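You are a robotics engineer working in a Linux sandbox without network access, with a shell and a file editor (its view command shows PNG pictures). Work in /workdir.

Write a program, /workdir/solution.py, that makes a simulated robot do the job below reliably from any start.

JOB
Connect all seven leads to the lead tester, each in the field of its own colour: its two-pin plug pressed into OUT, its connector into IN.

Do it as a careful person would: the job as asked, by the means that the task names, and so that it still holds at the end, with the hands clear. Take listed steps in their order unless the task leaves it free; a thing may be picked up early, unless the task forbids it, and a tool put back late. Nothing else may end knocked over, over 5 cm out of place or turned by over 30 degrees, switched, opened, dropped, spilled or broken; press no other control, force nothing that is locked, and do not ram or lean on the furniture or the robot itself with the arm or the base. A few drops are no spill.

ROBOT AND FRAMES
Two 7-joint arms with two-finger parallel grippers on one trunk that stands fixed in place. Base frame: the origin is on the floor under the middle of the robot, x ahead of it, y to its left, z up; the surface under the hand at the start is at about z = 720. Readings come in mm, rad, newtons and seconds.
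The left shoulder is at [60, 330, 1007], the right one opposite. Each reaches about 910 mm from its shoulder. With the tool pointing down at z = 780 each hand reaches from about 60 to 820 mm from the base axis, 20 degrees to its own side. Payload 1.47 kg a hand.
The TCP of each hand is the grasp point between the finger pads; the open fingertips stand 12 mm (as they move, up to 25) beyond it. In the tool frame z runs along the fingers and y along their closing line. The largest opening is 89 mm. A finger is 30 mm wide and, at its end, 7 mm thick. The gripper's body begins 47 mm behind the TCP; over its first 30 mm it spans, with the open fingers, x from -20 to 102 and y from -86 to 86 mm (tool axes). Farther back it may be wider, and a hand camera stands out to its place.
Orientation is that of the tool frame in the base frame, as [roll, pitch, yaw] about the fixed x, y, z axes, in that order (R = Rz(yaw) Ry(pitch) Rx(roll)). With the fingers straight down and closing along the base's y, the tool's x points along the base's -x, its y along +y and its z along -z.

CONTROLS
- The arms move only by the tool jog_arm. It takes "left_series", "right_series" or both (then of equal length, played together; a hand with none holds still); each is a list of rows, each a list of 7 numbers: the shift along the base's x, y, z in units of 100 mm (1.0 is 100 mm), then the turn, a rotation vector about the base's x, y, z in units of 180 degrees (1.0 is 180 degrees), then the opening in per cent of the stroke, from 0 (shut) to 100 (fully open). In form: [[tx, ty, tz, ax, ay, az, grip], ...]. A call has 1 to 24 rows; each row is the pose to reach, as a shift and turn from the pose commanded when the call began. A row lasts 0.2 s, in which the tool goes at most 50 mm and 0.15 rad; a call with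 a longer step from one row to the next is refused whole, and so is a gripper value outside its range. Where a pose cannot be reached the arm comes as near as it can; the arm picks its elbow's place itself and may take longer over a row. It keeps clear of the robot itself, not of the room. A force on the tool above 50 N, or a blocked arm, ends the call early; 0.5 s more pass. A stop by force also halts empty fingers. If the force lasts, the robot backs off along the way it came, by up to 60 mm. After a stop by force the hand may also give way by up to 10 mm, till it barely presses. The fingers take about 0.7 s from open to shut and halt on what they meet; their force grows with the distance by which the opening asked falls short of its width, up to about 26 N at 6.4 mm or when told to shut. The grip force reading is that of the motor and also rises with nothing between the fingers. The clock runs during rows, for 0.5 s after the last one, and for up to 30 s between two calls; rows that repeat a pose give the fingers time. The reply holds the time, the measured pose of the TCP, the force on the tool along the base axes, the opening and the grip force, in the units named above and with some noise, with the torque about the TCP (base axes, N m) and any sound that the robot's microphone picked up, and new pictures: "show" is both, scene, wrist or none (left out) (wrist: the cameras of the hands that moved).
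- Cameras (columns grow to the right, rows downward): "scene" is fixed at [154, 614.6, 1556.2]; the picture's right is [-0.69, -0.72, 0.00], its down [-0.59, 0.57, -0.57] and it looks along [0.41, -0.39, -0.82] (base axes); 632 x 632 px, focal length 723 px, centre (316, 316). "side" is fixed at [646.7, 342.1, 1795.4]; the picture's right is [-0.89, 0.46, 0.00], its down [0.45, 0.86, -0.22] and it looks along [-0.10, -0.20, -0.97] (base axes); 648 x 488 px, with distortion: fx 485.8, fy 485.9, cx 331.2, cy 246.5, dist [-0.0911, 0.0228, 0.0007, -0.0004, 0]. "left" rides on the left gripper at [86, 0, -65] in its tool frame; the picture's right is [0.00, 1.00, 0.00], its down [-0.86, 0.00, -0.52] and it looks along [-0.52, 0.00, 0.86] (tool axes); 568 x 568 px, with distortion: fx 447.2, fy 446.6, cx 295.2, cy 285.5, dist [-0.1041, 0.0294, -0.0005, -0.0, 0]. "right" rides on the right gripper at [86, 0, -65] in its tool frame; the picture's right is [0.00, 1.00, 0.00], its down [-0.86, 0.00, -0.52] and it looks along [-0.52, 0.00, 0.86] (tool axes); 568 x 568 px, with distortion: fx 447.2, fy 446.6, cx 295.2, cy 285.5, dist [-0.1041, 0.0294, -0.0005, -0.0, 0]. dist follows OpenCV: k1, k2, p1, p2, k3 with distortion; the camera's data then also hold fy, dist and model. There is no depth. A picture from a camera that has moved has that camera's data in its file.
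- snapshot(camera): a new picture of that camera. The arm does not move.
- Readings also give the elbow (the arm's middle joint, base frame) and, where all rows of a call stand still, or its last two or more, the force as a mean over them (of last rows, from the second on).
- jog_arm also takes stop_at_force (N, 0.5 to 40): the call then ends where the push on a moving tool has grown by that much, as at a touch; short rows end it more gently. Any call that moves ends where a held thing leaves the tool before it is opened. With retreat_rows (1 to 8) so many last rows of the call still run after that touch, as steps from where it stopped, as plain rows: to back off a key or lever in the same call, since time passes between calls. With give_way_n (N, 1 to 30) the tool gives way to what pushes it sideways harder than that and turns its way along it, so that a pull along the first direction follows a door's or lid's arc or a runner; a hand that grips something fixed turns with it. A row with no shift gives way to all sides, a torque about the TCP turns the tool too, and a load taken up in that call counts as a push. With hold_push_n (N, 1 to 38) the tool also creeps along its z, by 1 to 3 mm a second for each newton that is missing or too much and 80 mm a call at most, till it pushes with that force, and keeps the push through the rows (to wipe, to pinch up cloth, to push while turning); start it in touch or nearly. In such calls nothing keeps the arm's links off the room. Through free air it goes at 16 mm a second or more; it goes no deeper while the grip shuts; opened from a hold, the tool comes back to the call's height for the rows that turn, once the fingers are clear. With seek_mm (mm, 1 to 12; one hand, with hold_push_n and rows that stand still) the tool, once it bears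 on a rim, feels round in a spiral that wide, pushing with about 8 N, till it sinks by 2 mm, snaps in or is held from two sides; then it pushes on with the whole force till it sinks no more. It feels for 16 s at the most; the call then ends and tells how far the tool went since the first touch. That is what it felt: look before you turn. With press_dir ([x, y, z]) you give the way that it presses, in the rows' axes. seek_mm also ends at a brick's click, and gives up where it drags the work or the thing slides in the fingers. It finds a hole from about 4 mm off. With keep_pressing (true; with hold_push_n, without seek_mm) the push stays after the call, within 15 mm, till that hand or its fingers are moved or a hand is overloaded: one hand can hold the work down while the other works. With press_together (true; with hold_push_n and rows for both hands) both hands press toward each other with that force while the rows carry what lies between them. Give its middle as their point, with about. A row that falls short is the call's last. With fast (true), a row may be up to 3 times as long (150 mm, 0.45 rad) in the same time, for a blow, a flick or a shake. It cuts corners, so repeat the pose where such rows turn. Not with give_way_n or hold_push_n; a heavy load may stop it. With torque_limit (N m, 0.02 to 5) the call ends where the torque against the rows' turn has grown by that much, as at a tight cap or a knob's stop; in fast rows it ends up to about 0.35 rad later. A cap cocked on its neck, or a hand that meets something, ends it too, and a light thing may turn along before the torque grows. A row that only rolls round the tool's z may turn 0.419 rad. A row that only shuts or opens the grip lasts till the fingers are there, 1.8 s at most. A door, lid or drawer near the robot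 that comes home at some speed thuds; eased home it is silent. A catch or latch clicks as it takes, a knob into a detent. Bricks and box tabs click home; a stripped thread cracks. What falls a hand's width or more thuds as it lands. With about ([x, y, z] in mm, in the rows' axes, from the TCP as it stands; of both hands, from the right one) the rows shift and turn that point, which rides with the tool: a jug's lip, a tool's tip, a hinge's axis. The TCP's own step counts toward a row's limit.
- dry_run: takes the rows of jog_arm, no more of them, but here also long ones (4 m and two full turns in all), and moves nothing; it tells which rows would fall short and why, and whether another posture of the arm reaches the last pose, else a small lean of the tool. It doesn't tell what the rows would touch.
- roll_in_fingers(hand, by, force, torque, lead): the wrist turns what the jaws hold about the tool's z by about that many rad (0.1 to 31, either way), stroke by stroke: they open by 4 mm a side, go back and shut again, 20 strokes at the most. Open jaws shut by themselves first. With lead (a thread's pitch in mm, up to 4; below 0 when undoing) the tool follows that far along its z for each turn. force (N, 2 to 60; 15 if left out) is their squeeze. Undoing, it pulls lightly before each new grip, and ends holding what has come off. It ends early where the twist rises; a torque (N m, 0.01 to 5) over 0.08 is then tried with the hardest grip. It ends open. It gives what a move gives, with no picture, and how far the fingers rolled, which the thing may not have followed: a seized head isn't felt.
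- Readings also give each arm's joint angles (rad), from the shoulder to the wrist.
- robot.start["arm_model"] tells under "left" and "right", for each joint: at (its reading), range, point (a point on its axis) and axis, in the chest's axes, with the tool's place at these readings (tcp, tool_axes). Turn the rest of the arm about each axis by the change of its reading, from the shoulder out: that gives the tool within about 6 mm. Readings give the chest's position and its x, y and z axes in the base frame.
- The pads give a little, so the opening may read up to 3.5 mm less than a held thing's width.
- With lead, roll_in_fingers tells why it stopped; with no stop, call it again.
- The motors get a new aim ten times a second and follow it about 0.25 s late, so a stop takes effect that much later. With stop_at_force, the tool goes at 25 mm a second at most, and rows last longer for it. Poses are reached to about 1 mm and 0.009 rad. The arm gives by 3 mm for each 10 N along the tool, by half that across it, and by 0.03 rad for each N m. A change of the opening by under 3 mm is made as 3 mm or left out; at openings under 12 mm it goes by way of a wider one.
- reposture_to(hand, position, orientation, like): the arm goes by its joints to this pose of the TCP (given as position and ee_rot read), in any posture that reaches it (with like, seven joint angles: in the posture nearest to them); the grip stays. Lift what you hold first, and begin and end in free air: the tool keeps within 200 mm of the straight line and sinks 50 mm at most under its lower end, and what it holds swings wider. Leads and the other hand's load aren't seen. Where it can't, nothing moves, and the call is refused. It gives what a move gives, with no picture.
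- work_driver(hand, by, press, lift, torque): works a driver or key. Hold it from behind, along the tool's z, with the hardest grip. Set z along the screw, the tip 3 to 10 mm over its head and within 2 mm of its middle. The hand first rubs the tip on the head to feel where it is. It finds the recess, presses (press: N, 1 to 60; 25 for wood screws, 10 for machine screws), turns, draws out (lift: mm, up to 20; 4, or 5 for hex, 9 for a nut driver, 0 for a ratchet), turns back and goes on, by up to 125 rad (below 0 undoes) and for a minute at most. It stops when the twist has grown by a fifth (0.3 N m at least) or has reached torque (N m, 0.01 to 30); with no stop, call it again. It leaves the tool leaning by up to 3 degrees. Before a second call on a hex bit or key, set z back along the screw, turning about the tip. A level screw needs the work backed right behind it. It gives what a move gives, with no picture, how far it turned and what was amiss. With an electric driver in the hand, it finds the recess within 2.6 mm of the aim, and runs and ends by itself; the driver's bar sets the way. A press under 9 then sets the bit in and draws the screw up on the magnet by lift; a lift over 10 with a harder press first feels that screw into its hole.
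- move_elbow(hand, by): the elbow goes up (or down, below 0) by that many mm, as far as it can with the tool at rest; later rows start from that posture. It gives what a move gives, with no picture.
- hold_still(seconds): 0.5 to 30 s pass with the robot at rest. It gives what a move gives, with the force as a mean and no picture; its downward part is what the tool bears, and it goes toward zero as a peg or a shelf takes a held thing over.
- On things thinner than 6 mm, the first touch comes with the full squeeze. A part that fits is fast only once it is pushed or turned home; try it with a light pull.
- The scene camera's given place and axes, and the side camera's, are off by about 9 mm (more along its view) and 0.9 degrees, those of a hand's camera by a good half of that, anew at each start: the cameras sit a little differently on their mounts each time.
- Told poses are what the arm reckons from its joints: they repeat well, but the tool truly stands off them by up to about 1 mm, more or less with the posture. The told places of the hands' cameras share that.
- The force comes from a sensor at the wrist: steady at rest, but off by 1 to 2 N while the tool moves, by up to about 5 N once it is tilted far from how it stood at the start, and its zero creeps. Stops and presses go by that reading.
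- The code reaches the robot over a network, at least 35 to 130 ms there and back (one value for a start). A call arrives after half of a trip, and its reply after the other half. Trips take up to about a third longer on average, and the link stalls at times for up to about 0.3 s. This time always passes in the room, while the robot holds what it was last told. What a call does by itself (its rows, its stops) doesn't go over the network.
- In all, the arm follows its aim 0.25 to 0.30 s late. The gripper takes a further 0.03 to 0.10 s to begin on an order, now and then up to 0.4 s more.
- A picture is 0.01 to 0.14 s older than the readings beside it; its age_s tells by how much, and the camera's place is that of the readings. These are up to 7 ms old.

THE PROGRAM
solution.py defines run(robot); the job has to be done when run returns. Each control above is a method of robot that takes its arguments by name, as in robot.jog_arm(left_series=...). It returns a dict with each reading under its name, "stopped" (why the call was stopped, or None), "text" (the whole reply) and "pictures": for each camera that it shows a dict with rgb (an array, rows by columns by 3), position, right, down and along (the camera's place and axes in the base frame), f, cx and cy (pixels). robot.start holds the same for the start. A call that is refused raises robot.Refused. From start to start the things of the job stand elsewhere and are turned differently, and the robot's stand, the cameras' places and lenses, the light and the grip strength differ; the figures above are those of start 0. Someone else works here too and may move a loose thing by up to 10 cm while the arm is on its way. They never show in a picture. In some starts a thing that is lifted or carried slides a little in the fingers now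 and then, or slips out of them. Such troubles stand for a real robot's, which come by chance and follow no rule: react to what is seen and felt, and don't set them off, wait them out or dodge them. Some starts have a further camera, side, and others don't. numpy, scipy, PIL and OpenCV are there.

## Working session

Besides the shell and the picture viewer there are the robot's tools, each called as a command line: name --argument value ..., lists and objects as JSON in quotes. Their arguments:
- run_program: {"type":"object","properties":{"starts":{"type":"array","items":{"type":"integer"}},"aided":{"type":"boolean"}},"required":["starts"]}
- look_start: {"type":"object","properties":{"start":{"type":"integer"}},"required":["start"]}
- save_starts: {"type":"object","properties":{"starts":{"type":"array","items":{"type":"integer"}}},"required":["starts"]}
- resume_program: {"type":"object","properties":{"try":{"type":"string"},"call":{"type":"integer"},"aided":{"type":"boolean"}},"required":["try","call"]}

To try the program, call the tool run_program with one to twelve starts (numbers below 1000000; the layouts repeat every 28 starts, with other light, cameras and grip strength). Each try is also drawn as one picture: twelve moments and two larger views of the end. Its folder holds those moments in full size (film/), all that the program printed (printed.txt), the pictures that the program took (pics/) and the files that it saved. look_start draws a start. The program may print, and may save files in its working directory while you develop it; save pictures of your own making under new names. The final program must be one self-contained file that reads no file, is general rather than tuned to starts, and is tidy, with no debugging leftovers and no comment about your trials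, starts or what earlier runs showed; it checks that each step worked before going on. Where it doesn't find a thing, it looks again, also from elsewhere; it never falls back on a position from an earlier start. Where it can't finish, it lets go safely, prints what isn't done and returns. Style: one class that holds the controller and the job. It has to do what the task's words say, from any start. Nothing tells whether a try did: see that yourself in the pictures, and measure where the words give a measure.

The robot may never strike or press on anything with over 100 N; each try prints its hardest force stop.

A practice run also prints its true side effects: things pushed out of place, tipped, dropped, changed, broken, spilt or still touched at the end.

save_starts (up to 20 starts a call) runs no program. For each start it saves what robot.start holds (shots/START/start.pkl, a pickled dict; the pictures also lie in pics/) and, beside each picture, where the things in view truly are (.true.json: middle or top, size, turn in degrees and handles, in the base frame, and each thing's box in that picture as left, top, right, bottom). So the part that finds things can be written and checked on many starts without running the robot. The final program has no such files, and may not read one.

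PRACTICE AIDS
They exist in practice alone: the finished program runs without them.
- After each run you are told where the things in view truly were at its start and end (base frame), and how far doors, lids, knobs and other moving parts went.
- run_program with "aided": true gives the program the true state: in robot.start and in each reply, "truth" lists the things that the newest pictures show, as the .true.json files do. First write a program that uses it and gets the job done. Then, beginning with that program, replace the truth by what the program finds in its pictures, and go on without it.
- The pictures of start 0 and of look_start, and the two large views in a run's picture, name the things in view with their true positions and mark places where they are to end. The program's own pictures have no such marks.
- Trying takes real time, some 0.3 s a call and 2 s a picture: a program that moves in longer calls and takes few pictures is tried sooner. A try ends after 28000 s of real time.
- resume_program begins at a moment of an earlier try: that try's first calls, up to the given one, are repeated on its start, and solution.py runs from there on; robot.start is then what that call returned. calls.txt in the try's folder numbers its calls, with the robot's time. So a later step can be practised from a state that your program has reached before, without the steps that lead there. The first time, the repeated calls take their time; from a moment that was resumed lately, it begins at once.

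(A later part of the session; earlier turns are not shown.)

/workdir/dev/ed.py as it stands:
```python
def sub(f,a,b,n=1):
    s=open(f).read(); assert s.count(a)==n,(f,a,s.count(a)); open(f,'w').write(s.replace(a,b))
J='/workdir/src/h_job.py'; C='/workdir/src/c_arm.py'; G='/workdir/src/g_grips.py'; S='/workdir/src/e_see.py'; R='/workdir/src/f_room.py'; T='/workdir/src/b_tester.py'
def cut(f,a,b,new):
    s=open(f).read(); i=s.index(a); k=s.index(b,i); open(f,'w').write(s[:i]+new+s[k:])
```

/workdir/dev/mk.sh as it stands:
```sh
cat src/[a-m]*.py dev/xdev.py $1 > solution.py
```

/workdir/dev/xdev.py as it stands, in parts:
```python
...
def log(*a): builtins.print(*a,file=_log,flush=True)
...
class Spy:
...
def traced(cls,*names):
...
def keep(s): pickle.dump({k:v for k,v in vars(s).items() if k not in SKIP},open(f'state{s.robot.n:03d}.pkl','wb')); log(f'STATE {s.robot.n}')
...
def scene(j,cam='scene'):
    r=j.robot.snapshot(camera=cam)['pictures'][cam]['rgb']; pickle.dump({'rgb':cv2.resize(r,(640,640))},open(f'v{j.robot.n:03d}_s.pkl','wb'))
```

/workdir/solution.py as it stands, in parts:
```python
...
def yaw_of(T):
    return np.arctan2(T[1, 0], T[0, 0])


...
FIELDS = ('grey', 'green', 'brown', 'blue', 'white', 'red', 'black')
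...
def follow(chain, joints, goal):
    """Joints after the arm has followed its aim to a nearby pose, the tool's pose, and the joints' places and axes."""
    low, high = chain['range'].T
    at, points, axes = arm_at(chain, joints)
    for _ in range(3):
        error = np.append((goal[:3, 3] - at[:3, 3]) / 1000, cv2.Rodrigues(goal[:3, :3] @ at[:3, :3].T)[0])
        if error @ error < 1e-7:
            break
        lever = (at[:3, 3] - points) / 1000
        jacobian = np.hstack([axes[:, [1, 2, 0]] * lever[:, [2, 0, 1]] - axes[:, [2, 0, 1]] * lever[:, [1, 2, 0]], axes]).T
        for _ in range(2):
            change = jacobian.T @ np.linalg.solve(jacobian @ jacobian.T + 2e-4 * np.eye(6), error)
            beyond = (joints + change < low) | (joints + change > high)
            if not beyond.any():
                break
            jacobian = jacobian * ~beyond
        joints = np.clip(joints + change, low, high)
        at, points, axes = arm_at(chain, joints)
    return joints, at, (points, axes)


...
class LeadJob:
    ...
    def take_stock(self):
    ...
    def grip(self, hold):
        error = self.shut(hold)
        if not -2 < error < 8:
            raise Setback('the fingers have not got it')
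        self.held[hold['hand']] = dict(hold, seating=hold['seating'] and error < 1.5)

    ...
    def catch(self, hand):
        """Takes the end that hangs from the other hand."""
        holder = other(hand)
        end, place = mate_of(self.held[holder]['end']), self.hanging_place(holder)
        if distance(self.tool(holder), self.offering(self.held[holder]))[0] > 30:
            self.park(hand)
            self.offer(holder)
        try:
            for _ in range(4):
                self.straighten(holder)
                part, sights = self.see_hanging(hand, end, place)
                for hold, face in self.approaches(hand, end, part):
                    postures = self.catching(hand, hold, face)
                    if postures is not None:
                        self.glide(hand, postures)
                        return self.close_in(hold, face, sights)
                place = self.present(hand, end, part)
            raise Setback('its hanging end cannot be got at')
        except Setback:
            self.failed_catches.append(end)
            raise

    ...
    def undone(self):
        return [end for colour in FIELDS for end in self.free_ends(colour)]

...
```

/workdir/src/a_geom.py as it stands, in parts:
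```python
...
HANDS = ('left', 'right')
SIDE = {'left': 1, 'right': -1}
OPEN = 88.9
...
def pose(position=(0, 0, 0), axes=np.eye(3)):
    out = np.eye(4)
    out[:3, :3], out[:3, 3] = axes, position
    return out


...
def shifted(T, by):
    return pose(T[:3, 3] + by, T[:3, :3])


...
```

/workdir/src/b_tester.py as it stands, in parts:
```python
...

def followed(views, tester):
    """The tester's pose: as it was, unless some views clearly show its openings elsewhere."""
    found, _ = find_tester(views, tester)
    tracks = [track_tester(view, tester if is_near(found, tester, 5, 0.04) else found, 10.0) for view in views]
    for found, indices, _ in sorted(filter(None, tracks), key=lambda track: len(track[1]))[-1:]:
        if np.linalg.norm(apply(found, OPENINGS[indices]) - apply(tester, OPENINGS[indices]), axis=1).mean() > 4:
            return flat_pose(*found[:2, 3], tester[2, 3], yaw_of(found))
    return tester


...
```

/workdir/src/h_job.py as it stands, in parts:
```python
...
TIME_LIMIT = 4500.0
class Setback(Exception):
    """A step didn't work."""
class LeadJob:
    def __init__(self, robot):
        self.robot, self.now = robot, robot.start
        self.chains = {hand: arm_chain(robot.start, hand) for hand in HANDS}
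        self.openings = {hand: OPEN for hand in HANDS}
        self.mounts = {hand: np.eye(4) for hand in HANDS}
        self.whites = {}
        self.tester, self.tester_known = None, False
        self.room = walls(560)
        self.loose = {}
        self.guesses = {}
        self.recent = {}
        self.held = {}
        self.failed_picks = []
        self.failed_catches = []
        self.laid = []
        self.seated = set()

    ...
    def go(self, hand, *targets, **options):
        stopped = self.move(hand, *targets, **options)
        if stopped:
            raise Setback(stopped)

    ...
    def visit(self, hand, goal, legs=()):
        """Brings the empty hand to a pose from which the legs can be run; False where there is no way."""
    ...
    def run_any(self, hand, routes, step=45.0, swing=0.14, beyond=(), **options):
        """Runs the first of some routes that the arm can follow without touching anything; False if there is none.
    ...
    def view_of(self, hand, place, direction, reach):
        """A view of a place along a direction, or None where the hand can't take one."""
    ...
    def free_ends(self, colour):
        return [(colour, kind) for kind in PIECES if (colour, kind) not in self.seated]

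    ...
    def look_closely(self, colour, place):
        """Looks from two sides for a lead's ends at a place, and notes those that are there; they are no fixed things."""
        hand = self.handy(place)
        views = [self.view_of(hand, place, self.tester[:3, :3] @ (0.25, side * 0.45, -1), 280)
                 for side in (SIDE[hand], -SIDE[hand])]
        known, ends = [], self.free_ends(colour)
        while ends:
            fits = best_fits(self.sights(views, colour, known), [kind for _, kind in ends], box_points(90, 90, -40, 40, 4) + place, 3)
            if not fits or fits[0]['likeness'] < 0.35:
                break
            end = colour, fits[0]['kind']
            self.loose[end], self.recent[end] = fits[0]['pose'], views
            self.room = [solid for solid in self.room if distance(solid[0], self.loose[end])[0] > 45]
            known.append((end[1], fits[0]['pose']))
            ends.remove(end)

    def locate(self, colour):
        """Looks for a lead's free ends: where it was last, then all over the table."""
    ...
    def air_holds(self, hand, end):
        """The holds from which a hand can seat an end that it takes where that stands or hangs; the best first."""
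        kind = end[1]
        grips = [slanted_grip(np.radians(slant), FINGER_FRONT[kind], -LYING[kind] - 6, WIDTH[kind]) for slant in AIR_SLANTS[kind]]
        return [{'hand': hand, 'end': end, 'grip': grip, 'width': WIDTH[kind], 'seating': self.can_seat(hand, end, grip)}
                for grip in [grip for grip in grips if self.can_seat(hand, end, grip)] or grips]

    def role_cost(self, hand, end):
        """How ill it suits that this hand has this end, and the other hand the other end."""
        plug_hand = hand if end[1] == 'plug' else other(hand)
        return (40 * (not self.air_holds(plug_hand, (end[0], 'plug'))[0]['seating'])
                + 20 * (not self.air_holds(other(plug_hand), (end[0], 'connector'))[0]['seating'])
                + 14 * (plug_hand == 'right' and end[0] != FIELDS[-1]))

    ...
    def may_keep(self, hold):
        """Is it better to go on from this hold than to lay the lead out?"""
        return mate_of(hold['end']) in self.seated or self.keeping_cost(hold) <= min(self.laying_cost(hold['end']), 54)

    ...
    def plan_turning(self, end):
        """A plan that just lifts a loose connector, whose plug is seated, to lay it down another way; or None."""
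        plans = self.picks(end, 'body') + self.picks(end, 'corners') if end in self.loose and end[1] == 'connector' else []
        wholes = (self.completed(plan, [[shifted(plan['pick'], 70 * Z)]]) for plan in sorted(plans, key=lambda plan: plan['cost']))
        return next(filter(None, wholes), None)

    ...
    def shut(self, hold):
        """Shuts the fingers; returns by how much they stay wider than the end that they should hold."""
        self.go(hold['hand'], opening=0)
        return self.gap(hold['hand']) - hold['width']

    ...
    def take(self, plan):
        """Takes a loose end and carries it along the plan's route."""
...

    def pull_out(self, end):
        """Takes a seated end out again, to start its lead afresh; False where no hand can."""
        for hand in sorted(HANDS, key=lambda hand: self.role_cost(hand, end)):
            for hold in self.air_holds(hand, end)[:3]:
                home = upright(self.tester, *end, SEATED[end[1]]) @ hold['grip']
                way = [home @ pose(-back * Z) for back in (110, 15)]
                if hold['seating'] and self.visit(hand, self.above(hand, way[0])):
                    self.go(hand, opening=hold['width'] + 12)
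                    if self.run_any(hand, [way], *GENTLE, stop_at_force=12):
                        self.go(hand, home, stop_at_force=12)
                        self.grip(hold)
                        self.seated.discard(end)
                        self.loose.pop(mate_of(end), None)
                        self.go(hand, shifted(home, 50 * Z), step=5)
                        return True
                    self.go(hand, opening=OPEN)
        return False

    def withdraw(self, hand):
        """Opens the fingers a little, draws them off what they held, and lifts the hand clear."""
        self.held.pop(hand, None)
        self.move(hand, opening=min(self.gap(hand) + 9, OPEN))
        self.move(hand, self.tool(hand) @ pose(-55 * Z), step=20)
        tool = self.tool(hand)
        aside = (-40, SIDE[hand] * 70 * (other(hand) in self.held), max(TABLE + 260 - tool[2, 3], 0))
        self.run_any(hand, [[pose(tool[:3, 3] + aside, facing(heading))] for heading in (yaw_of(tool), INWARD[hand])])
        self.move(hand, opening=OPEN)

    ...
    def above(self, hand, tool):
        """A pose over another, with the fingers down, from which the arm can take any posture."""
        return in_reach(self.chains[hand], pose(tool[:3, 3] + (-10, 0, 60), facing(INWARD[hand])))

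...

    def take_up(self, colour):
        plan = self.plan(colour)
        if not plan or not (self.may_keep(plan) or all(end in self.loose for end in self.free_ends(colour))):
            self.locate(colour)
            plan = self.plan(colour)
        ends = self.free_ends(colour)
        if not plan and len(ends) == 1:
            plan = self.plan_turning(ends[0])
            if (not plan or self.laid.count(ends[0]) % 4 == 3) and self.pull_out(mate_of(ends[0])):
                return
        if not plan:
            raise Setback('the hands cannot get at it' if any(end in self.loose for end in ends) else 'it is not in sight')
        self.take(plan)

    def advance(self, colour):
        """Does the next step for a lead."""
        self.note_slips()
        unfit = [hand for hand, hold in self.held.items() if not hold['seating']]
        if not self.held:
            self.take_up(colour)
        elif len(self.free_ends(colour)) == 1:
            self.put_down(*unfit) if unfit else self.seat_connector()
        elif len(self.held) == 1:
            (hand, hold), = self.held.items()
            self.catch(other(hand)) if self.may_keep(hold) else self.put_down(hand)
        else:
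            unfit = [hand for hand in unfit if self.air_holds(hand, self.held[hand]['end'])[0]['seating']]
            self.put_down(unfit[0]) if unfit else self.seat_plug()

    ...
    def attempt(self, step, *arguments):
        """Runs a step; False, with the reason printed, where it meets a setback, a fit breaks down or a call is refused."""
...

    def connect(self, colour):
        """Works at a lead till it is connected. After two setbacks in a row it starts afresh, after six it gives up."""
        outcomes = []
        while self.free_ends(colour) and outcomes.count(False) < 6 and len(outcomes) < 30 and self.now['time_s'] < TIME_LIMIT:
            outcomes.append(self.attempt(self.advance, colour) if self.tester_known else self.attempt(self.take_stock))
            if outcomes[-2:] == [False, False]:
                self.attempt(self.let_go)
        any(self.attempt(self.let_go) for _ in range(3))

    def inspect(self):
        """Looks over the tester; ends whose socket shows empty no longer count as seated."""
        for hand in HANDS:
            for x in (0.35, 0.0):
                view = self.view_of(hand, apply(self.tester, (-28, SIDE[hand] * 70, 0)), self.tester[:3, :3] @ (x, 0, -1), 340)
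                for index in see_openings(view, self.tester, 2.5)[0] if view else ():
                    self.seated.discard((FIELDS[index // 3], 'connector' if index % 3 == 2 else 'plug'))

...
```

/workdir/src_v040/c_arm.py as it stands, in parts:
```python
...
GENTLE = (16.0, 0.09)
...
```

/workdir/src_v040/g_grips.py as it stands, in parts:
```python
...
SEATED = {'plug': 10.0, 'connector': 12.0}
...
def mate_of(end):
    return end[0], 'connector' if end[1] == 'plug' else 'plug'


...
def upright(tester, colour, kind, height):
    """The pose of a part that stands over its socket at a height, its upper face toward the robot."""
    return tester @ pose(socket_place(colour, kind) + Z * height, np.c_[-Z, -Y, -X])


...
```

```bash
cd /workdir && python - <<'EOF'
exec(open('dev/ed.py').read())
sub(T,'''def followed(views, tester):
    """The tester's pose: as it was, unless some views clearly show its openings elsewhere."""''',
'''def followed(views, tester, least=4.0):
    """The tester's pose: as it was, unless some views show its openings elsewhere by more than least (mm)."""''')
sub(T,"axis=1).mean() > 4:","axis=1).mean() > least:")
sub(J,'''        views = [self.view_of(hand, place, self.tester[:3, :3] @ (0.25, side * 0.45, -1), 280)
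                 for side in (SIDE[hand], -SIDE[hand])]
        known, ends''','''        views = [view for side in (SIDE[hand], -SIDE[hand])
                 for view in [self.view_of(hand, place, self.tester[:3, :3] @ (0.25, side * 0.45, -1), 280)] if view]
        self.tester = followed(views, self.tester, 10.0) if views else self.tester
        known, ends''')
sub(J,'''        self.laid = []
''','''        self.sought = []
        self.laid = []
''')
cut(J,'    def take_up(self, colour):','    def advance(self, colour):','''    def take_up(self, colour):
        """Takes a loose end of a lead. Where its last loose end can't be had, or not in four tries, it starts afresh."""
        ends = self.free_ends(colour)
        self.sought.append(ends)
        if len(ends) == 1 and self.sought.count(ends) % 5 == 0 and self.pull_out(mate_of(ends[0])):
            return
        plan = self.plan(colour)
        if not plan or not (self.may_keep(plan) or all(end in self.loose for end in ends)):
            self.locate(colour)
            plan = self.plan(colour)
        if not plan and len(ends) == 1:
            plan = self.plan_turning(ends[0])
            if not plan and self.pull_out(mate_of(ends[0])):
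                return
        if not plan:
            raise Setback('the hands cannot get at it' if any(end in self.loose for end in ends) else 'it is not in sight')
        self.take(plan)

''')
cut(J,'    def pull_out(self, end):','    def withdraw(self, hand):','''    def pull_out(self, end):
        """Takes a seated end out again; False where no hand can grip it without pinching a cord as well."""
        for hand in sorted(HANDS, key=lambda hand: self.role_cost(hand, end)):
            for hold in self.air_holds(hand, end)[:3]:
                home = upright(self.tester, *end, SEATED[end[1]]) @ hold['grip']
                way = [home @ pose(-back * Z) for back in (110, 15)]
                if hold['seating'] and self.visit(hand, self.above(hand, way[0])):
                    self.go(hand, opening=hold['width'] + 12)
                    if not self.run_any(hand, [way], *GENTLE, stop_at_force=12):
                        self.go(hand, opening=OPEN)
                        continue
                    self.go(hand, home, stop_at_force=12)
                    if -2 < self.shut(hold) < 1.5:
                        self.held[hand] = hold
                        self.seated.discard(end)
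                        self.loose.pop(mate_of(end), None)
                        self.go(hand, shifted(home, 50 * Z), step=5)
                        return True
                    self.withdraw(hand)
        return False

''')
cut(J,'    def connect(self, colour):','    def inspect(self):','''    def patience(self, colour):
        """After how many setbacks a lead is left for later; one that is under way would lie in the others' way."""
        return 16 if self.held or len(self.free_ends(colour)) == 1 else 8

    def connect(self, colour):
        """Works at a lead till it is connected. After two setbacks in a row it puts down what it holds."""
        outcomes = []
        while (self.free_ends(colour) and outcomes.count(False) < self.patience(colour) and len(outcomes) < 45
               and self.now['time_s'] < TIME_LIMIT):
            outcomes.append(self.attempt(self.advance, colour) if self.tester_known else self.attempt(self.take_stock))
            if outcomes[-2:] == [False, False]:
                self.attempt(self.let_go)
        any(self.attempt(self.let_go) for _ in range(3))

''')
EOF
diff -r src src_v040 | head -150; grep -h "pop" runs/03[2-8]_*/log.txt | cut -c1-200 | head
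```

```text
diff -r src/b_tester.py src_v040/b_tester.py
131,132c131,132
< def followed(views, tester, least=4.0):
<     """The tester's pose: as it was, unless some views show its openings elsewhere by more than least (mm)."""
---
> def followed(views, tester):
>     """The tester's pose: as it was, unless some views clearly show its openings elsewhere."""
136c136
<         if np.linalg.norm(apply(found, OPENINGS[indices]) - apply(tester, OPENINGS[indices]), axis=1).mean() > least:
---
>         if np.linalg.norm(apply(found, OPENINGS[indices]) - apply(tester, OPENINGS[indices]), axis=1).mean() > 4:
diff -r src/h_job.py src_v040/h_job.py
29d28
<         self.sought = []
280,282c279,280
<         views = [view for side in (SIDE[hand], -SIDE[hand])
<                  for view in [self.view_of(hand, place, self.tester[:3, :3] @ (0.25, side * 0.45, -1), 280)] if view]
<         self.tester = followed(views, self.tester, 10.0) if views else self.tester
---
>         views = [self.view_of(hand, place, self.tester[:3, :3] @ (0.25, side * 0.45, -1), 280)
>                  for side in (SIDE[hand], -SIDE[hand])]
571c569
<         """Takes a seated end out again; False where no hand can grip it without pinching a cord as well."""
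---
>         """Takes a seated end out again, to start its lead afresh; False where no hand can."""
578,583c576,578
<                     if not self.run_any(hand, [way], *GENTLE, stop_at_force=12):
<                         self.go(hand, opening=OPEN)
<                         continue
<                     self.go(hand, home, stop_at_force=12)
<                     if -2 < self.shut(hold) < 1.5:
<                         self.held[hand] = hold
---
>                     if self.run_any(hand, [way], *GENTLE, stop_at_force=12):
>                         self.go(hand, home, stop_at_force=12)
>                         self.grip(hold)
588c583
<                     self.withdraw(hand)
---
>                     self.go(hand, opening=OPEN)
892,896d886
<         """Takes a loose end of a lead. Where its last loose end can't be had, or not in four tries, it starts afresh."""
<         ends = self.free_ends(colour)
<         self.sought.append(ends)
<         if len(ends) == 1 and self.sought.count(ends) % 5 == 0 and self.pull_out(mate_of(ends[0])):
<             return
898c888
<         if not plan or not (self.may_keep(plan) or all(end in self.loose for end in ends)):
---
>         if not plan or not (self.may_keep(plan) or all(end in self.loose for end in self.free_ends(colour))):
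900a891
>         ends = self.free_ends(colour)
903c894
<             if not plan and self.pull_out(mate_of(ends[0])):
---
>             if (not plan or self.laid.count(ends[0]) % 4 == 3) and self.pull_out(mate_of(ends[0])):
948,951d938
<     def patience(self, colour):
<         """After how many setbacks a lead is left for later; one that is under way would lie in the others' way."""
<         return 16 if self.held or len(self.free_ends(colour)) == 1 else 8
< 
953c940
<         """Works at a lead till it is connected. After two setbacks in a row it puts down what it holds."""
---
>         """Works at a lead till it is connected. After two setbacks in a row it starts afresh, after six it gives up."""
955,956c942
<         while (self.free_ends(colour) and outcomes.count(False) < self.patience(colour) and len(outcomes) < 45
<                and self.now['time_s'] < TIME_LIMIT):
---
>         while self.free_ends(colour) and outcomes.count(False) < 6 and len(outcomes) < 30 and self.now['time_s'] < TIME_LIMIT:
    #222 jog l n=11 t=408 real=2.2/573 p=[600.8, -49.0, 855.9] F=[0.6, -0.3, -0.5] gap=28.1 q=[0.702, 0.569, 0.04, 1.747, -1.121, 0.674, -1.339] heard: pop
    #606 jog r n=10 t=1212 real=3.3/1383 p=[525.9, 207.9, 856.4] F=[0.3, -1.0, -0.1] gap=27.9 q=[0.834, 0.682, 0.126, 1.587, -1.159, 0.579, -1.52] heard: pop
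    #236 jog l n=10 t=560 real=2.1/646 p=[652.9, -107.2, 855.0] F=[0.0, -0.8, -0.4] gap=29.5 q=[0.703, 0.756, 0.002, 1.478, -1.012, 0.536, -1.649] heard: pop
    #694 jog l n=10 t=1589 real=2.7/1596 p=[626.9, -16.4, 854.7] F=[0.4, 0.2, 0.0] gap=28.0 q=[0.538, 0.524, -0.007, 1.857, -1.325, 0.253, -1.531] heard: pop
    #153 jog l n=11 t=344 real=2.2/367 p=[598.5, -45.2, 856.6] F=[-0.7, -0.5, 0.1] gap=28.1 q=[0.653, 0.501, -0.087, 1.894, -1.318, 0.188, -1.552] heard: pop
    #881 jog l n=10 t=2046 real=3.6/2376 p=[563.3, 208.0, 852.5] F=[-0.8, -0.1, 0.2] gap=28.6 q=[-1.658, -0.527, 1.829, 2.524, -0.658, -0.291, -1.953] heard: pop
    #294 jog l n=11 t=652 real=3.1/527 p=[673.7, 234.9, 858.7] F=[-0.9, -0.3, -0.3] gap=28.1 q=[-0.496, 0.501, 0.574, 2.058, -0.984, 0.106, -2.499] heard: pop
    #218 jog l n=10 t=468 real=2.2/407 p=[581.9, -23.2, 856.5] F=[-0.3, 0.6, -0.2] gap=28.1 q=[0.684, 0.44, -0.054, 1.96, -1.285, 0.387, -1.395] heard: pop stops so far: 1, the hardest at 50 N
```

```bash
cd /workdir && python - <<'EOF'
exec(open('dev/ed.py').read())
sub(J,'''                    if -2 < self.shut(hold) < 1.5:
                        self.held[hand] = hold
''','''                    if -2 < self.shut(hold) < 2.2:
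                        self.grip(hold)
''')
sub(J,'''        for _ in range(3):
            for colour in FIELDS:''','''        for _ in range(4):
            for colour in FIELDS:''')
EOF
cat > dev/f41.py <<'EOF'
import signal
class Cap(Exception): pass
class Skip(Exception): pass
_con=LeadJob.connect
def connect(s,colour):
    todo=s.free_ends(colour); _con(s,colour)
    if todo: scene(s)
LeadJob.connect=connect
_adv=LeadJob.advance
FORCE=set(); SKIP1=set()
def advance(s,colour):
    if s.robot.n>480: raise Cap()
    if colour in FORCE and s.free_ends(colour)==[(colour,'connector')] and s.held:
        FORCE.discard(colour); log('FORCED')
        for h in s.held.values(): h['seating']=False
    if colour in SKIP1 and s.free_ends(colour)==[(colour,'connector')] and not s.held:
        SKIP1.discard(colour); raise Skip()
    return _adv(s,colour)
LeadJob.advance=advance
traced(LeadJob,'plan_turning')
def _alarm(*a): raise TimeoutError('watchdog')
def run(robot):
    try: signal.signal(signal.SIGALRM,_alarm); signal.alarm(900)
    except Exception as e: log('no alarm',e)
    j=LeadJob(Spy(robot))
    try:
        j.take_stock(); p=j.tester[:2,3]; yaw=np.degrees(yaw_of(j.tester)); log('tester',p,yaw)
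        FORCE.add('grey')
        if int(p[0]+p[1])//3%5<3: j.connect('grey')
        else:
            SKIP1.add('grey')
            try: j.connect('grey')
            except Skip: pass
            j.connect('green'); j.connect('brown'); j.sought+=[[('grey','connector')]]*4; j.connect('grey'); j.inspect()
    except Cap: scene(j); log('CAP')
    except Exception: log(traceback.format_exc())
    signal.alarm(0)
    keep(j); log('END',[e for e in j.undone() if e[0] in FIELDS[:3]])
EOF
bash dev/mk.sh dev/f41.py && python -c "import ast;ast.parse(open('solution.py').read())"
```

```text
(no output)
```

run_program --starts '[3,22,6,5,11,2,8,13,24,25,26,27]' --aided true

```text
start 3: the program ran to its end; ended at 119 s after 57 calls; force stops 0; side effects: none; picture: runs/041_start3/film.png
truly, at the start (base frame, mm): black lead middle [680.0, -324.0, 723.0]; black lead plug middle [654.0, -215.0, 727.0], turned 0.0 degrees; black lead connector middle [706.0, -217.0, 727.0], turned 0.0 degrees; red lead middle [878.0, 385.0, 723.0]; red lead plug middle [830.0, 283.0, 727.0], turned 168.0 degrees; red lead connector middle [881.0, 274.0, 727.0], turned 168.0 degrees; white lead middle [488.0, -241.0, 723.0]; white lead plug middle [493.0, -129.0, 727.0], turned -16.0 degrees; white lead connector middle [543.0, -146.0, 727.0], turned -16.0 degrees; blue lead middle [530.0, 419.0, 723.0]; blue lead plug middle [502.0, 311.0, 727.0], turned 178.0 degrees; blue lead connector middle [554.0, 312.0, 727.0], turned 178.0 degrees; brown lead middle [750.0, 73.0, 723.0]; brown lead plug middle [753.0, 185.0, 727.0], turned -15.0 degrees; brown lead connector middle [803.0, 170.0, 727.0], turned -15.0 degrees; green lead middle [736.0, 374.0, 723.0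]
truly, at the end (base frame, mm): black lead middle [677.0, -324.0, 723.0]; black lead plug middle [654.0, -215.0, 727.0], turned 0.0 degrees; black lead connector middle [705.0, -217.0, 727.0], turned -5.0 degrees; red lead middle [878.0, 385.0, 723.0]; red lead plug middle [830.0, 283.0, 727.0], turned 168.0 degrees; red lead connector middle [881.0, 274.0, 727.0], turned 168.0 degrees; white lead middle [488.0, -241.0, 723.0]; white lead plug middle [493.0, -129.0, 727.0], turned -16.0 degrees; white lead connector middle [543.0, -146.0, 727.0], turned -16.0 degrees; blue lead middle [530.0, 419.0, 723.0]; blue lead plug middle [502.0, 311.0, 727.0], turned 178.0 degrees; blue lead connector middle [554.0, 312.0, 727.0], turned 178.0 degrees; brown lead middle [750.0, 73.0, 723.0]; brown lead plug middle [753.0, 185.0, 727.0], turned -15.0 degrees; brown lead connector middle [803.0, 170.0, 727.0], turned -15.0 degrees; green lead middle [736.0, 374.0, 723.0]

start 22: the program ran to its end; ended at 120 s after 58 calls; force stops 0; side effects: none; picture: runs/041_start22/film.png
truly, at the start (base frame, mm): black lead middle [629.0, -274.0, 723.0]; black lead plug middle [604.0, -165.0, 727.0], turned 0.0 degrees; black lead connector middle [656.0, -167.0, 727.0], turned 0.0 degrees; red lead middle [718.0, 476.0, 724.0]; red lead plug middle [733.0, 364.0, 728.0], turned -160.0 degrees; red lead connector middle [780.0, 386.0, 727.0], turned -159.0 degrees; white lead middle [507.0, -271.0, 723.0]; white lead plug middle [431.0, -189.0, 727.0], turned 30.0 degrees; white lead connector middle [477.0, -165.0, 727.0], turned 30.0 degrees; blue lead middle [547.0, 454.0, 723.0]; blue lead plug middle [473.0, 371.0, 727.0], turned 152.0 degrees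; blue lead connector middle [519.0, 348.0, 727.0], turned 152.0 degrees; brown lead middle [725.0, 70.0, 723.0]; brown lead plug middle [731.0, 182.0, 727.0], turned -16.0 degrees; brown lead connector middle [781.0, 165.0, 727.0], turned -16.0 degrees; green lead middle [672.0, 441.0, 724.0]
truly, at the end (base frame, mm): black lead middle [629.0, -274.0, 723.0]; black lead plug middle [604.0, -165.0, 727.0], turned 0.0 degrees; black lead connector middle [656.0, -167.0, 727.0], turned 0.0 degrees; red lead middle [718.0, 476.0, 724.0]; red lead plug middle [733.0, 364.0, 728.0], turned -160.0 degrees; red lead connector middle [780.0, 386.0, 727.0], turned -159.0 degrees; white lead middle [507.0, -271.0, 723.0]; white lead plug middle [431.0, -189.0, 727.0], turned 30.0 degrees; white lead connector middle [477.0, -165.0, 727.0], turned 30.0 degrees; blue lead middle [547.0, 454.0, 723.0]; blue lead plug middle [473.0, 371.0, 727.0], turned 152.0 degrees; blue lead connector middle [519.0, 348.0, 727.0], turned 152.0 degrees; brown lead middle [725.0, 70.0, 723.0]; brown lead plug middle [731.0, 182.0, 727.0], turned -16.0 degrees; brown lead connector middle [781.0, 165.0, 727.0], turned -16.0 degrees; green lead middle [672.0, 441.0, 724.0]

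start 6: the program ran to its end; ended at 207 s after 98 calls; force stops 0; side effects: none; picture: runs/041_start6/film.png
truly, at the start (base frame, mm): black lead middle [725.0, -159.0, 723.0]; black lead plug middle [701.0, -50.0, 727.0], turned -1.0 degrees; black lead connector middle [755.0, -54.0, 728.0], turned -1.0 degrees; red lead middle [796.0, 343.0, 723.0]; red lead plug middle [807.0, 231.0, 727.0], turned -161.0 degrees; red lead connector middle [855.0, 250.0, 727.0], turned -161.0 degrees; white lead middle [399.0, -165.0, 723.0]; white lead plug middle [401.0, -54.0, 727.0], turned -14.0 degrees; white lead connector middle [451.0, -68.0, 727.0], turned -14.0 degrees; blue lead middle [504.0, 373.0, 723.0]; blue lead plug middle [426.0, 293.0, 727.0], turned 149.0 degrees; blue lead connector middle [471.0, 268.0, 727.0], turned 149.0 degrees; brown lead middle [765.0, 43.0, 723.0]; brown lead plug middle [739.0, 152.0, 727.0], turned 0.0 degrees; brown lead connector middle [791.0, 149.0, 727.0], turned 0.0 degrees; green lead middle [712.0, 370.0, 723.0]
truly, at the end (base frame, mm): black lead middle [726.0, -159.0, 723.0]; black lead plug middle [701.0, -50.0, 727.0], turned -1.0 degrees; black lead connector middle [755.0, -54.0, 728.0], turned 1.0 degrees; red lead middle [796.0, 343.0, 723.0]; red lead plug middle [807.0, 231.0, 727.0], turned -161.0 degrees; red lead connector middle [855.0, 250.0, 727.0], turned -161.0 degrees; white lead middle [399.0, -166.0, 723.0]; white lead plug middle [398.0, -54.0, 727.0], turned -12.0 degrees; white lead connector middle [451.0, -68.0, 727.0], turned -14.0 degrees; blue lead middle [504.0, 373.0, 723.0]; blue lead plug middle [426.0, 293.0, 727.0], turned 149.0 degrees; blue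 lead connector middle [471.0, 268.0, 727.0], turned 149.0 degrees; brown lead middle [765.0, 43.0, 723.0]; brown lead plug middle [739.0, 152.0, 727.0], turned 0.0 degrees; brown lead connector middle [791.0, 149.0, 727.0], turned 0.0 degrees; green lead middle [712.0, 370.0, 723.0]

start 5: the program ran to its end; ended at 119 s after 59 calls; force stops 0; side effects: none; picture: runs/041_start5/film.png
truly, at the start (base frame, mm): black lead middle [782.0, -166.0, 723.0]; black lead plug middle [718.0, -74.0, 727.0], turned 22.0 degrees; black lead connector middle [767.0, -57.0, 727.0], turned 22.0 degrees; red lead middle [773.0, 397.0, 723.0]; red lead plug middle [724.0, 295.0, 727.0], turned 168.0 degrees; red lead connector middle [776.0, 286.0, 727.0], turned 168.0 degrees; white lead middle [375.0, -267.0, 723.0]; white lead plug middle [389.0, -156.0, 727.0], turned -20.0 degrees; white lead connector middle [437.0, -175.0, 727.0], turned -20.0 degrees; blue lead middle [519.0, 461.0, 723.0]; blue lead plug middle [499.0, 351.0, 727.0], turned -177.0 degrees; blue lead connector middle [551.0, 356.0, 727.0], turned -177.0 degrees; brown lead middle [817.0, 18.0, 723.0]; brown lead plug middle [740.0, 100.0, 727.0], turned 30.0 degrees; brown lead connector middle [786.0, 124.0, 727.0], turned 30.0 degrees; green lead middle [612.0, 488.0, 723.0]
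truly, at the end (base frame, mm): black lead middle [784.0, -166.0, 723.0]; black lead plug middle [719.0, -75.0, 727.0], turned 26.0 degrees; black lead connector middle [768.0, -57.0, 727.0], turned 22.0 degrees; red lead middle [773.0, 397.0, 723.0]; red lead plug middle [724.0, 295.0, 727.0], turned 168.0 degrees; red lead connector middle [776.0, 286.0, 727.0], turned 168.0 degrees; white lead middle [375.0, -267.0, 723.0]; white lead plug middle [389.0, -156.0, 727.0], turned -20.0 degrees; white lead connector middle [437.0, -175.0, 727.0], turned -20.0 degrees; blue lead middle [519.0, 461.0, 723.0]; blue lead plug middle [499.0, 351.0, 727.0], turned -177.0 degrees; blue lead connector middle [551.0, 356.0, 727.0], turned -177.0 degrees; brown lead middle [817.0, 18.0, 723.0]; brown lead plug middle [740.0, 100.0, 727.0], turned 30.0 degrees; brown lead connector middle [786.0, 124.0, 727.0], turned 30.0 degrees; green lead middle [612.0, 488.0, 723.0]

start 11: the program ran to its end; ended at 123 s after 60 calls; force stops 0; side effects: grey lead connector is still touched; picture: runs/041_start11/film.png
truly, at the start (base frame, mm): black lead middle [629.0, -314.0, 723.0]; black lead plug middle [601.0, -206.0, 727.0], turned 1.0 degrees; black lead connector middle [653.0, -207.0, 727.0], turned 1.0 degrees; red lead middle [725.0, 428.0, 723.0]; red lead plug middle [726.0, 316.0, 727.0], turned -166.0 degrees; red lead connector middle [776.0, 331.0, 727.0], turned -166.0 degrees; white lead middle [397.0, -313.0, 723.0]; white lead plug middle [412.0, -203.0, 727.0], turned -21.0 degrees; white lead connector middle [460.0, -223.0, 727.0], turned -21.0 degrees; blue lead middle [453.0, 430.0, 723.0]; blue lead plug middle [431.0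, 320.0, 727.0], turned -178.0 degrees; blue lead connector middle [483.0, 324.0, 727.0], turned -178.0 degrees; brown lead middle [704.0, -28.0, 723.0]; brown lead plug middle [708.0, 84.0, 727.0], turned -15.0 degrees; brown lead connector middle [758.0, 68.0, 727.0], turned -15.0 degrees; green lead middle [699.0, 308.0, 723.0]
truly, at the end (base frame, mm): black lead middle [627.0, -314.0, 723.0]; black lead plug middle [601.0, -206.0, 727.0], turned 1.0 degrees; black lead connector middle [653.0, -207.0, 727.0], turned -1.0 degrees; red lead middle [725.0, 428.0, 723.0]; red lead plug middle [726.0, 316.0, 727.0], turned -166.0 degrees; red lead connector middle [776.0, 331.0, 727.0], turned -166.0 degrees; white lead middle [397.0, -313.0, 723.0]; white lead plug middle [412.0, -203.0, 727.0], turned -21.0 degrees; white lead connector middle [460.0, -223.0, 727.0], turned -21.0 degrees; blue lead middle [453.0, 430.0, 723.0]; blue lead plug middle [431.0, 320.0, 727.0], turned -178.0 degrees; blue lead connector middle [483.0, 324.0, 727.0], turned -178.0 degrees; brown lead middle [704.0, -28.0, 723.0]; brown lead plug middle [708.0, 84.0, 727.0], turned -15.0 degrees; brown lead connector middle [758.0, 68.0, 727.0], turned -15.0 degrees; green lead middle [699.0, 308.0, 723.0]

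start 2: the program ran to its end; ended at 477 s after 195 calls; force stops 0; side effects: none; picture: runs/041_start2/film.png
truly, at the start (base frame, mm): black lead middle [632.0, -274.0, 724.0]; black lead plug middle [604.0, -165.0, 727.0], turned 0.0 degrees; black lead connector middle [659.0, -168.0, 728.0], turned 2.0 degrees; red lead middle [808.0, 397.0, 723.0]; red lead plug middle [766.0, 292.0, 727.0], turned 172.0 degrees; red lead connector middle [818.0, 287.0, 727.0], turned 172.0 degrees; white lead middle [551.0, -256.0, 723.0]; white lead plug middle [498.0, -158.0, 727.0], turned 15.0 degrees; white lead connector middle [549.0, -146.0, 727.0], turned 15.0 degrees; blue lead middle [557.0, 473.0, 723.0]; blue lead plug middle [496.0, 379.0, 727.0], turned 161.0 degrees; blue lead connector middle [546.0, 363.0, 727.0], turned 161.0 degrees; brown lead middle [789.0, 23.0, 723.0]; brown lead plug middle [745.0, 126.0, 727.0], turned 10.0 degrees; brown lead connector middle [797.0, 133.0, 727.0], turned 10.0 degrees; green lead middle [676.0, 407.0, 723.0]
truly, at the end (base frame, mm): black lead middle [461.0, -184.0, 742.0]; black lead plug middle [585.0, -173.0, 734.0], turned 153.0 degrees; black lead connector middle [461.0, -66.0, 732.0], turned 82.0 degrees; red lead middle [808.0, 397.0, 723.0]; red lead plug middle [766.0, 292.0, 727.0], turned 172.0 degrees; red lead connector middle [818.0, 287.0, 727.0], turned 172.0 degrees; white lead middle [551.0, -256.0, 723.0]; white lead plug middle [498.0, -158.0, 727.0], turned 15.0 degrees; white lead connector middle [548.0, -145.0, 727.0], turned 13.0 degrees; blue lead middle [557.0, 473.0, 723.0]; blue lead plug middle [496.0, 379.0, 727.0], turned 161.0 degrees; blue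 lead connector middle [546.0, 363.0, 727.0], turned 161.0 degrees; brown lead middle [789.0, 23.0, 723.0]; brown lead plug middle [745.0, 126.0, 727.0], turned 10.0 degrees; brown lead connector middle [797.0, 133.0, 727.0], turned 10.0 degrees; green lead middle [676.0, 407.0, 723.0]

start 8: the program ran to its end; ended at 214 s after 101 calls; force stops 0; side effects: none; picture: runs/041_start8/film.png
truly, at the start (base frame, mm): black lead middle [704.0, -223.0, 724.0]; black lead plug middle [676.0, -122.0, 727.0], turned 11.0 degrees; black lead connector middle [727.0, -114.0, 727.0], turned 11.0 degrees; red lead middle [729.0, 424.0, 723.0]; red lead plug middle [736.0, 312.0, 727.0], turned -163.0 degrees; red lead connector middle [785.0, 329.0, 727.0], turned -163.0 degrees; white lead middle [542.0, -320.0, 723.0]; white lead plug middle [494.0, -218.0, 727.0], turned 12.0 degrees; white lead connector middle [545.0, -209.0, 727.0], turned 12.0 degrees; blue lead middle [409.0, 352.0, 723.0]; blue lead plug middle [392.0, 242.0, 727.0], turned -176.0 degrees; blue lead connector middle [443.0, 248.0, 727.0], turned -176.0 degrees; brown lead middle [750.0, 29.0, 723.0]; brown lead plug middle [683.0, 118.0, 727.0], turned 24.0 degrees; brown lead connector middle [731.0, 138.0, 727.0], turned 24.0 degrees; green lead middle [628.0, 408.0, 723.0]
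truly, at the end (base frame, mm): black lead middle [674.0, -220.0, 723.0]; black lead plug middle [668.0, -120.0, 727.0], turned -4.0 degrees; black lead connector middle [723.0, -113.0, 727.0], turned -8.0 degrees; red lead middle [729.0, 424.0, 723.0]; red lead plug middle [736.0, 312.0, 727.0], turned -163.0 degrees; red lead connector middle [785.0, 329.0, 727.0], turned -163.0 degrees; white lead middle [542.0, -320.0, 723.0]; white lead plug middle [494.0, -218.0, 727.0], turned 12.0 degrees; white lead connector middle [545.0, -209.0, 727.0], turned 12.0 degrees; blue lead middle [409.0, 352.0, 723.0]; blue lead plug middle [392.0, 242.0, 727.0], turned -176.0 degrees; blue lead connector middle [443.0, 248.0, 727.0], turned -176.0 degrees; brown lead middle [750.0, 29.0, 723.0]; brown lead plug middle [683.0, 118.0, 727.0], turned 24.0 degrees; brown lead connector middle [731.0, 138.0, 727.0], turned 24.0 degrees; green lead middle [628.0, 408.0, 723.0]

start 13: the program ran to its end; ended at 116 s after 58 calls; force stops 0; side effects: grey lead connector is still touched; picture: runs/041_start13/film.png
truly, at the start (base frame, mm): black lead middle [746.0, -175.0, 723.0]; black lead plug middle [704.0, -71.0, 727.0], turned 9.0 degrees; black lead connector middle [756.0, -65.0, 727.0], turned 11.0 degrees; red lead middle [734.0, 464.0, 723.0]; red lead plug middle [733.0, 352.0, 727.0], turned -167.0 degrees; red lead connector middle [784.0, 366.0, 727.0], turned -167.0 degrees; white lead middle [484.0, -284.0, 723.0]; white lead plug middle [488.0, -172.0, 727.0], turned -15.0 degrees; white lead connector middle [538.0, -188.0, 727.0], turned -15.0 degrees; blue lead middle [435.0, 478.0, 723.0]; blue lead plug middle [414.0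, 368.0, 727.0], turned -177.0 degrees; blue lead connector middle [466.0, 373.0, 727.0], turned -177.0 degrees; brown lead middle [775.0, 67.0, 723.0]; brown lead plug middle [754.0, 177.0, 727.0], turned -2.0 degrees; brown lead connector middle [806.0, 173.0, 727.0], turned -2.0 degrees; green lead middle [624.0, 467.0, 723.0]
truly, at the end (base frame, mm): black lead middle [743.0, -175.0, 723.0]; black lead plug middle [704.0, -71.0, 727.0], turned 9.0 degrees; black lead connector middle [756.0, -65.0, 727.0], turned 6.0 degrees; red lead middle [734.0, 464.0, 723.0]; red lead plug middle [733.0, 352.0, 727.0], turned -167.0 degrees; red lead connector middle [784.0, 366.0, 727.0], turned -167.0 degrees; white lead middle [484.0, -284.0, 723.0]; white lead plug middle [488.0, -172.0, 727.0], turned -15.0 degrees; white lead connector middle [538.0, -188.0, 727.0], turned -15.0 degrees; blue lead middle [435.0, 478.0, 723.0]; blue lead plug middle [414.0, 368.0, 727.0], turned -177.0 degrees; blue lead connector middle [466.0, 373.0, 727.0], turned -177.0 degrees; brown lead middle [775.0, 67.0, 723.0]; brown lead plug middle [754.0, 177.0, 727.0], turned -2.0 degrees; brown lead connector middle [806.0, 173.0, 727.0], turned -2.0 degrees; green lead middle [624.0, 467.0, 723.0]

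start 24: the program ran to its end; ended at 119 s after 59 calls; force stops 0; side effects: none; picture: runs/041_start24/film.png
truly, at the start (base frame, mm): black lead middle [637.0, -273.0, 723.0]; black lead plug middle [605.0, -166.0, 727.0], turned 3.0 degrees; black lead connector middle [658.0, -165.0, 727.0], turned 3.0 degrees; red lead middle [805.0, 361.0, 723.0]; red lead plug middle [808.0, 249.0, 727.0], turned -165.0 degrees; red lead connector middle [857.0, 264.0, 727.0], turned -165.0 degrees; white lead middle [543.0, -315.0, 723.0]; white lead plug middle [510.0, -208.0, 727.0], turned 4.0 degrees; white lead connector middle [562.0, -206.0, 727.0], turned 4.0 degrees; blue lead middle [522.0, 438.0, 723.0]; blue lead plug middle [487.0, 332.0, 727.0], turned 175.0 degrees; blue lead connector middle [539.0, 329.0, 727.0], turned 175.0 degrees; brown lead middle [760.0, 13.0, 723.0]; brown lead plug middle [794.0, 120.0, 727.0], turned -31.0 degrees; brown lead connector middle [838.0, 91.0, 727.0], turned -31.0 degrees; green lead middle [678.0, 470.0, 723.0]
truly, at the end (base frame, mm): black lead middle [635.0, -274.0, 723.0]; black lead plug middle [605.0, -166.0, 727.0], turned 3.0 degrees; black lead connector middle [657.0, -166.0, 727.0], turned 0.0 degrees; red lead middle [805.0, 361.0, 723.0]; red lead plug middle [808.0, 249.0, 727.0], turned -165.0 degrees; red lead connector middle [857.0, 264.0, 727.0], turned -165.0 degrees; white lead middle [543.0, -315.0, 723.0]; white lead plug middle [510.0, -208.0, 727.0], turned 4.0 degrees; white lead connector middle [562.0, -206.0, 727.0], turned 4.0 degrees; blue lead middle [522.0, 438.0, 723.0]; blue lead plug middle [487.0, 332.0, 727.0], turned 175.0 degrees; blue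 lead connector middle [539.0, 329.0, 727.0], turned 175.0 degrees; brown lead middle [760.0, 13.0, 723.0]; brown lead plug middle [794.0, 120.0, 727.0], turned -31.0 degrees; brown lead connector middle [838.0, 91.0, 727.0], turned -31.0 degrees; green lead middle [678.0, 470.0, 723.0]

start 25: the program ran to its end; ended at 123 s after 58 calls; force stops 0; side effects: none; picture: runs/041_start25/film.png
truly, at the start (base frame, mm): black lead middle [682.0, -273.0, 724.0]; black lead plug middle [654.0, -165.0, 728.0], turned 1.0 degrees; black lead connector middle [706.0, -167.0, 727.0], turned 0.0 degrees; red lead middle [817.0, 477.0, 723.0]; red lead plug middle [776.0, 373.0, 727.0], turned 172.0 degrees; red lead connector middle [828.0, 368.0, 727.0], turned 172.0 degrees; white lead middle [618.0, -250.0, 725.0]; white lead plug middle [546.0, -169.0, 727.0], turned 29.0 degrees; white lead connector middle [588.0, -141.0, 727.0], turned 23.0 degrees; blue lead middle [442.0, 442.0, 723.0]; blue lead plug middle [447.0, 330.0, 727.0], turned -164.0 degrees; blue lead connector middle [496.0, 346.0, 727.0], turned -164.0 degrees; brown lead middle [772.0, 63.0, 723.0]; brown lead plug middle [791.0, 174.0, 727.0], turned -23.0 degrees; brown lead connector middle [838.0, 151.0, 727.0], turned -23.0 degrees; green lead middle [708.0, 433.0, 723.0]
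truly, at the end (base frame, mm): black lead middle [680.0, -274.0, 724.0]; black lead plug middle [654.0, -165.0, 728.0], turned 1.0 degrees; black lead connector middle [706.0, -167.0, 727.0], turned 0.0 degrees; red lead middle [817.0, 477.0, 723.0]; red lead plug middle [776.0, 373.0, 727.0], turned 172.0 degrees; red lead connector middle [828.0, 368.0, 727.0], turned 172.0 degrees; white lead middle [617.0, -250.0, 725.0]; white lead plug middle [546.0, -169.0, 727.0], turned 29.0 degrees; white lead connector middle [588.0, -141.0, 727.0], turned 23.0 degrees; blue lead middle [442.0, 442.0, 723.0]; blue lead plug middle [447.0, 330.0, 727.0], turned -164.0 degrees; blue lead connector middle [496.0, 346.0, 727.0], turned -164.0 degrees; brown lead middle [772.0, 63.0, 723.0]; brown lead plug middle [791.0, 174.0, 727.0], turned -23.0 degrees; brown lead connector middle [838.0, 151.0, 727.0], turned -23.0 degrees; green lead middle [708.0, 433.0, 723.0]

start 26: the program ran to its end; ended at 225 s after 105 calls; force stops 0; side effects: none; picture: runs/041_start26/film.png
truly, at the start (base frame, mm): black lead middle [628.0, -371.0, 724.0]; black lead plug middle [605.0, -261.0, 727.0], turned -2.0 degrees; black lead connector middle [659.0, -265.0, 728.0], turned -3.0 degrees; red lead middle [696.0, 308.0, 723.0]; red lead plug middle [742.0, 205.0, 727.0], turned -142.0 degrees; red lead connector middle [782.0, 239.0, 727.0], turned -142.0 degrees; white lead middle [391.0, -284.0, 723.0]; white lead plug middle [384.0, -173.0, 727.0], turned -10.0 degrees; white lead connector middle [435.0, -183.0, 727.0], turned -10.0 degrees; blue lead middle [332.0, 199.0, 723.0]; blue lead plug middle [374.0, 95.0, 727.0], turned -145.0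 degrees; blue lead connector middle [415.0, 127.0, 727.0], turned -145.0 degrees; brown lead middle [739.0, -90.0, 723.0]; brown lead plug middle [742.0, 5.0, 727.0], turned -9.0 degrees; brown lead connector middle [793.0, -6.0, 727.0], turned -9.0 degrees; green lead middle [561.0, 332.0, 723.0]
truly, at the end (base frame, mm): black lead middle [627.0, -364.0, 726.0]; black lead plug middle [605.0, -261.0, 727.0], turned -2.0 degrees; black lead connector middle [615.0, -258.0, 743.0], turned 19.0 degrees; red lead middle [696.0, 308.0, 723.0]; red lead plug middle [742.0, 205.0, 727.0], turned -142.0 degrees; red lead connector middle [782.0, 239.0, 727.0], turned -142.0 degrees; white lead middle [391.0, -284.0, 723.0]; white lead plug middle [380.0, -172.0, 727.0], turned -7.0 degrees; white lead connector middle [436.0, -183.0, 727.0], turned -10.0 degrees; blue lead middle [332.0, 199.0, 723.0]; blue lead plug middle [374.0, 95.0, 727.0], turned -145.0 degrees; blue lead connector middle [415.0, 127.0, 727.0], turned -145.0 degrees; brown lead middle [739.0, -91.0, 723.0]; brown lead plug middle [742.0, 5.0, 727.0], turned -9.0 degrees; brown lead connector middle [793.0, -6.0, 727.0], turned -9.0 degrees; green lead middle [561.0, 332.0, 723.0]

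start 27: the program ran to its end; ended at 216 s after 98 calls; force stops 0; side effects: none; picture: runs/041_start27/film.png
truly, at the start (base frame, mm): black lead middle [630.0, -324.0, 723.0]; black lead plug middle [604.0, -215.0, 727.0], turned 0.0 degrees; black lead connector middle [656.0, -217.0, 727.0], turned 0.0 degrees; red lead middle [781.0, 280.0, 723.0]; red lead plug middle [819.0, 174.0, 727.0], turned -147.0 degrees; red lead connector middle [861.0, 204.0, 727.0], turned -147.0 degrees; white lead middle [478.0, -335.0, 723.0]; white lead plug middle [469.0, -223.0, 727.0], turned -9.0 degrees; white lead connector middle [520.0, -233.0, 727.0], turned -9.0 degrees; blue lead middle [511.0, 255.0, 723.0]; blue lead plug middle [425.0, 184.0, 727.0], turned 143.0 degrees; blue lead connector middle [467.0, 154.0, 727.0], turned 143.0 degrees; brown lead middle [755.0, 19.0, 723.0]; brown lead plug middle [704.0, 119.0, 727.0], turned 14.0 degrees; brown lead connector middle [755.0, 130.0, 727.0], turned 14.0 degrees; green lead middle [715.0, 371.0, 724.0]
truly, at the end (base frame, mm): black lead middle [630.0, -324.0, 723.0]; black lead plug middle [604.0, -215.0, 727.0], turned 0.0 degrees; black lead connector middle [656.0, -217.0, 727.0], turned 0.0 degrees; red lead middle [781.0, 280.0, 723.0]; red lead plug middle [819.0, 174.0, 727.0], turned -147.0 degrees; red lead connector middle [861.0, 204.0, 727.0], turned -147.0 degrees; white lead middle [478.0, -335.0, 723.0]; white lead plug middle [469.0, -223.0, 727.0], turned -9.0 degrees; white lead connector middle [520.0, -233.0, 727.0], turned -9.0 degrees; blue lead middle [511.0, 255.0, 723.0]; blue lead plug middle [425.0, 184.0, 727.0], turned 143.0 degrees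; blue lead connector middle [467.0, 154.0, 727.0], turned 143.0 degrees; brown lead middle [755.0, 19.0, 723.0]; brown lead plug middle [704.0, 119.0, 727.0], turned 14.0 degrees; brown lead connector middle [755.0, 130.0, 727.0], turned 14.0 degrees; green lead middle [715.0, 371.0, 724.0]
```

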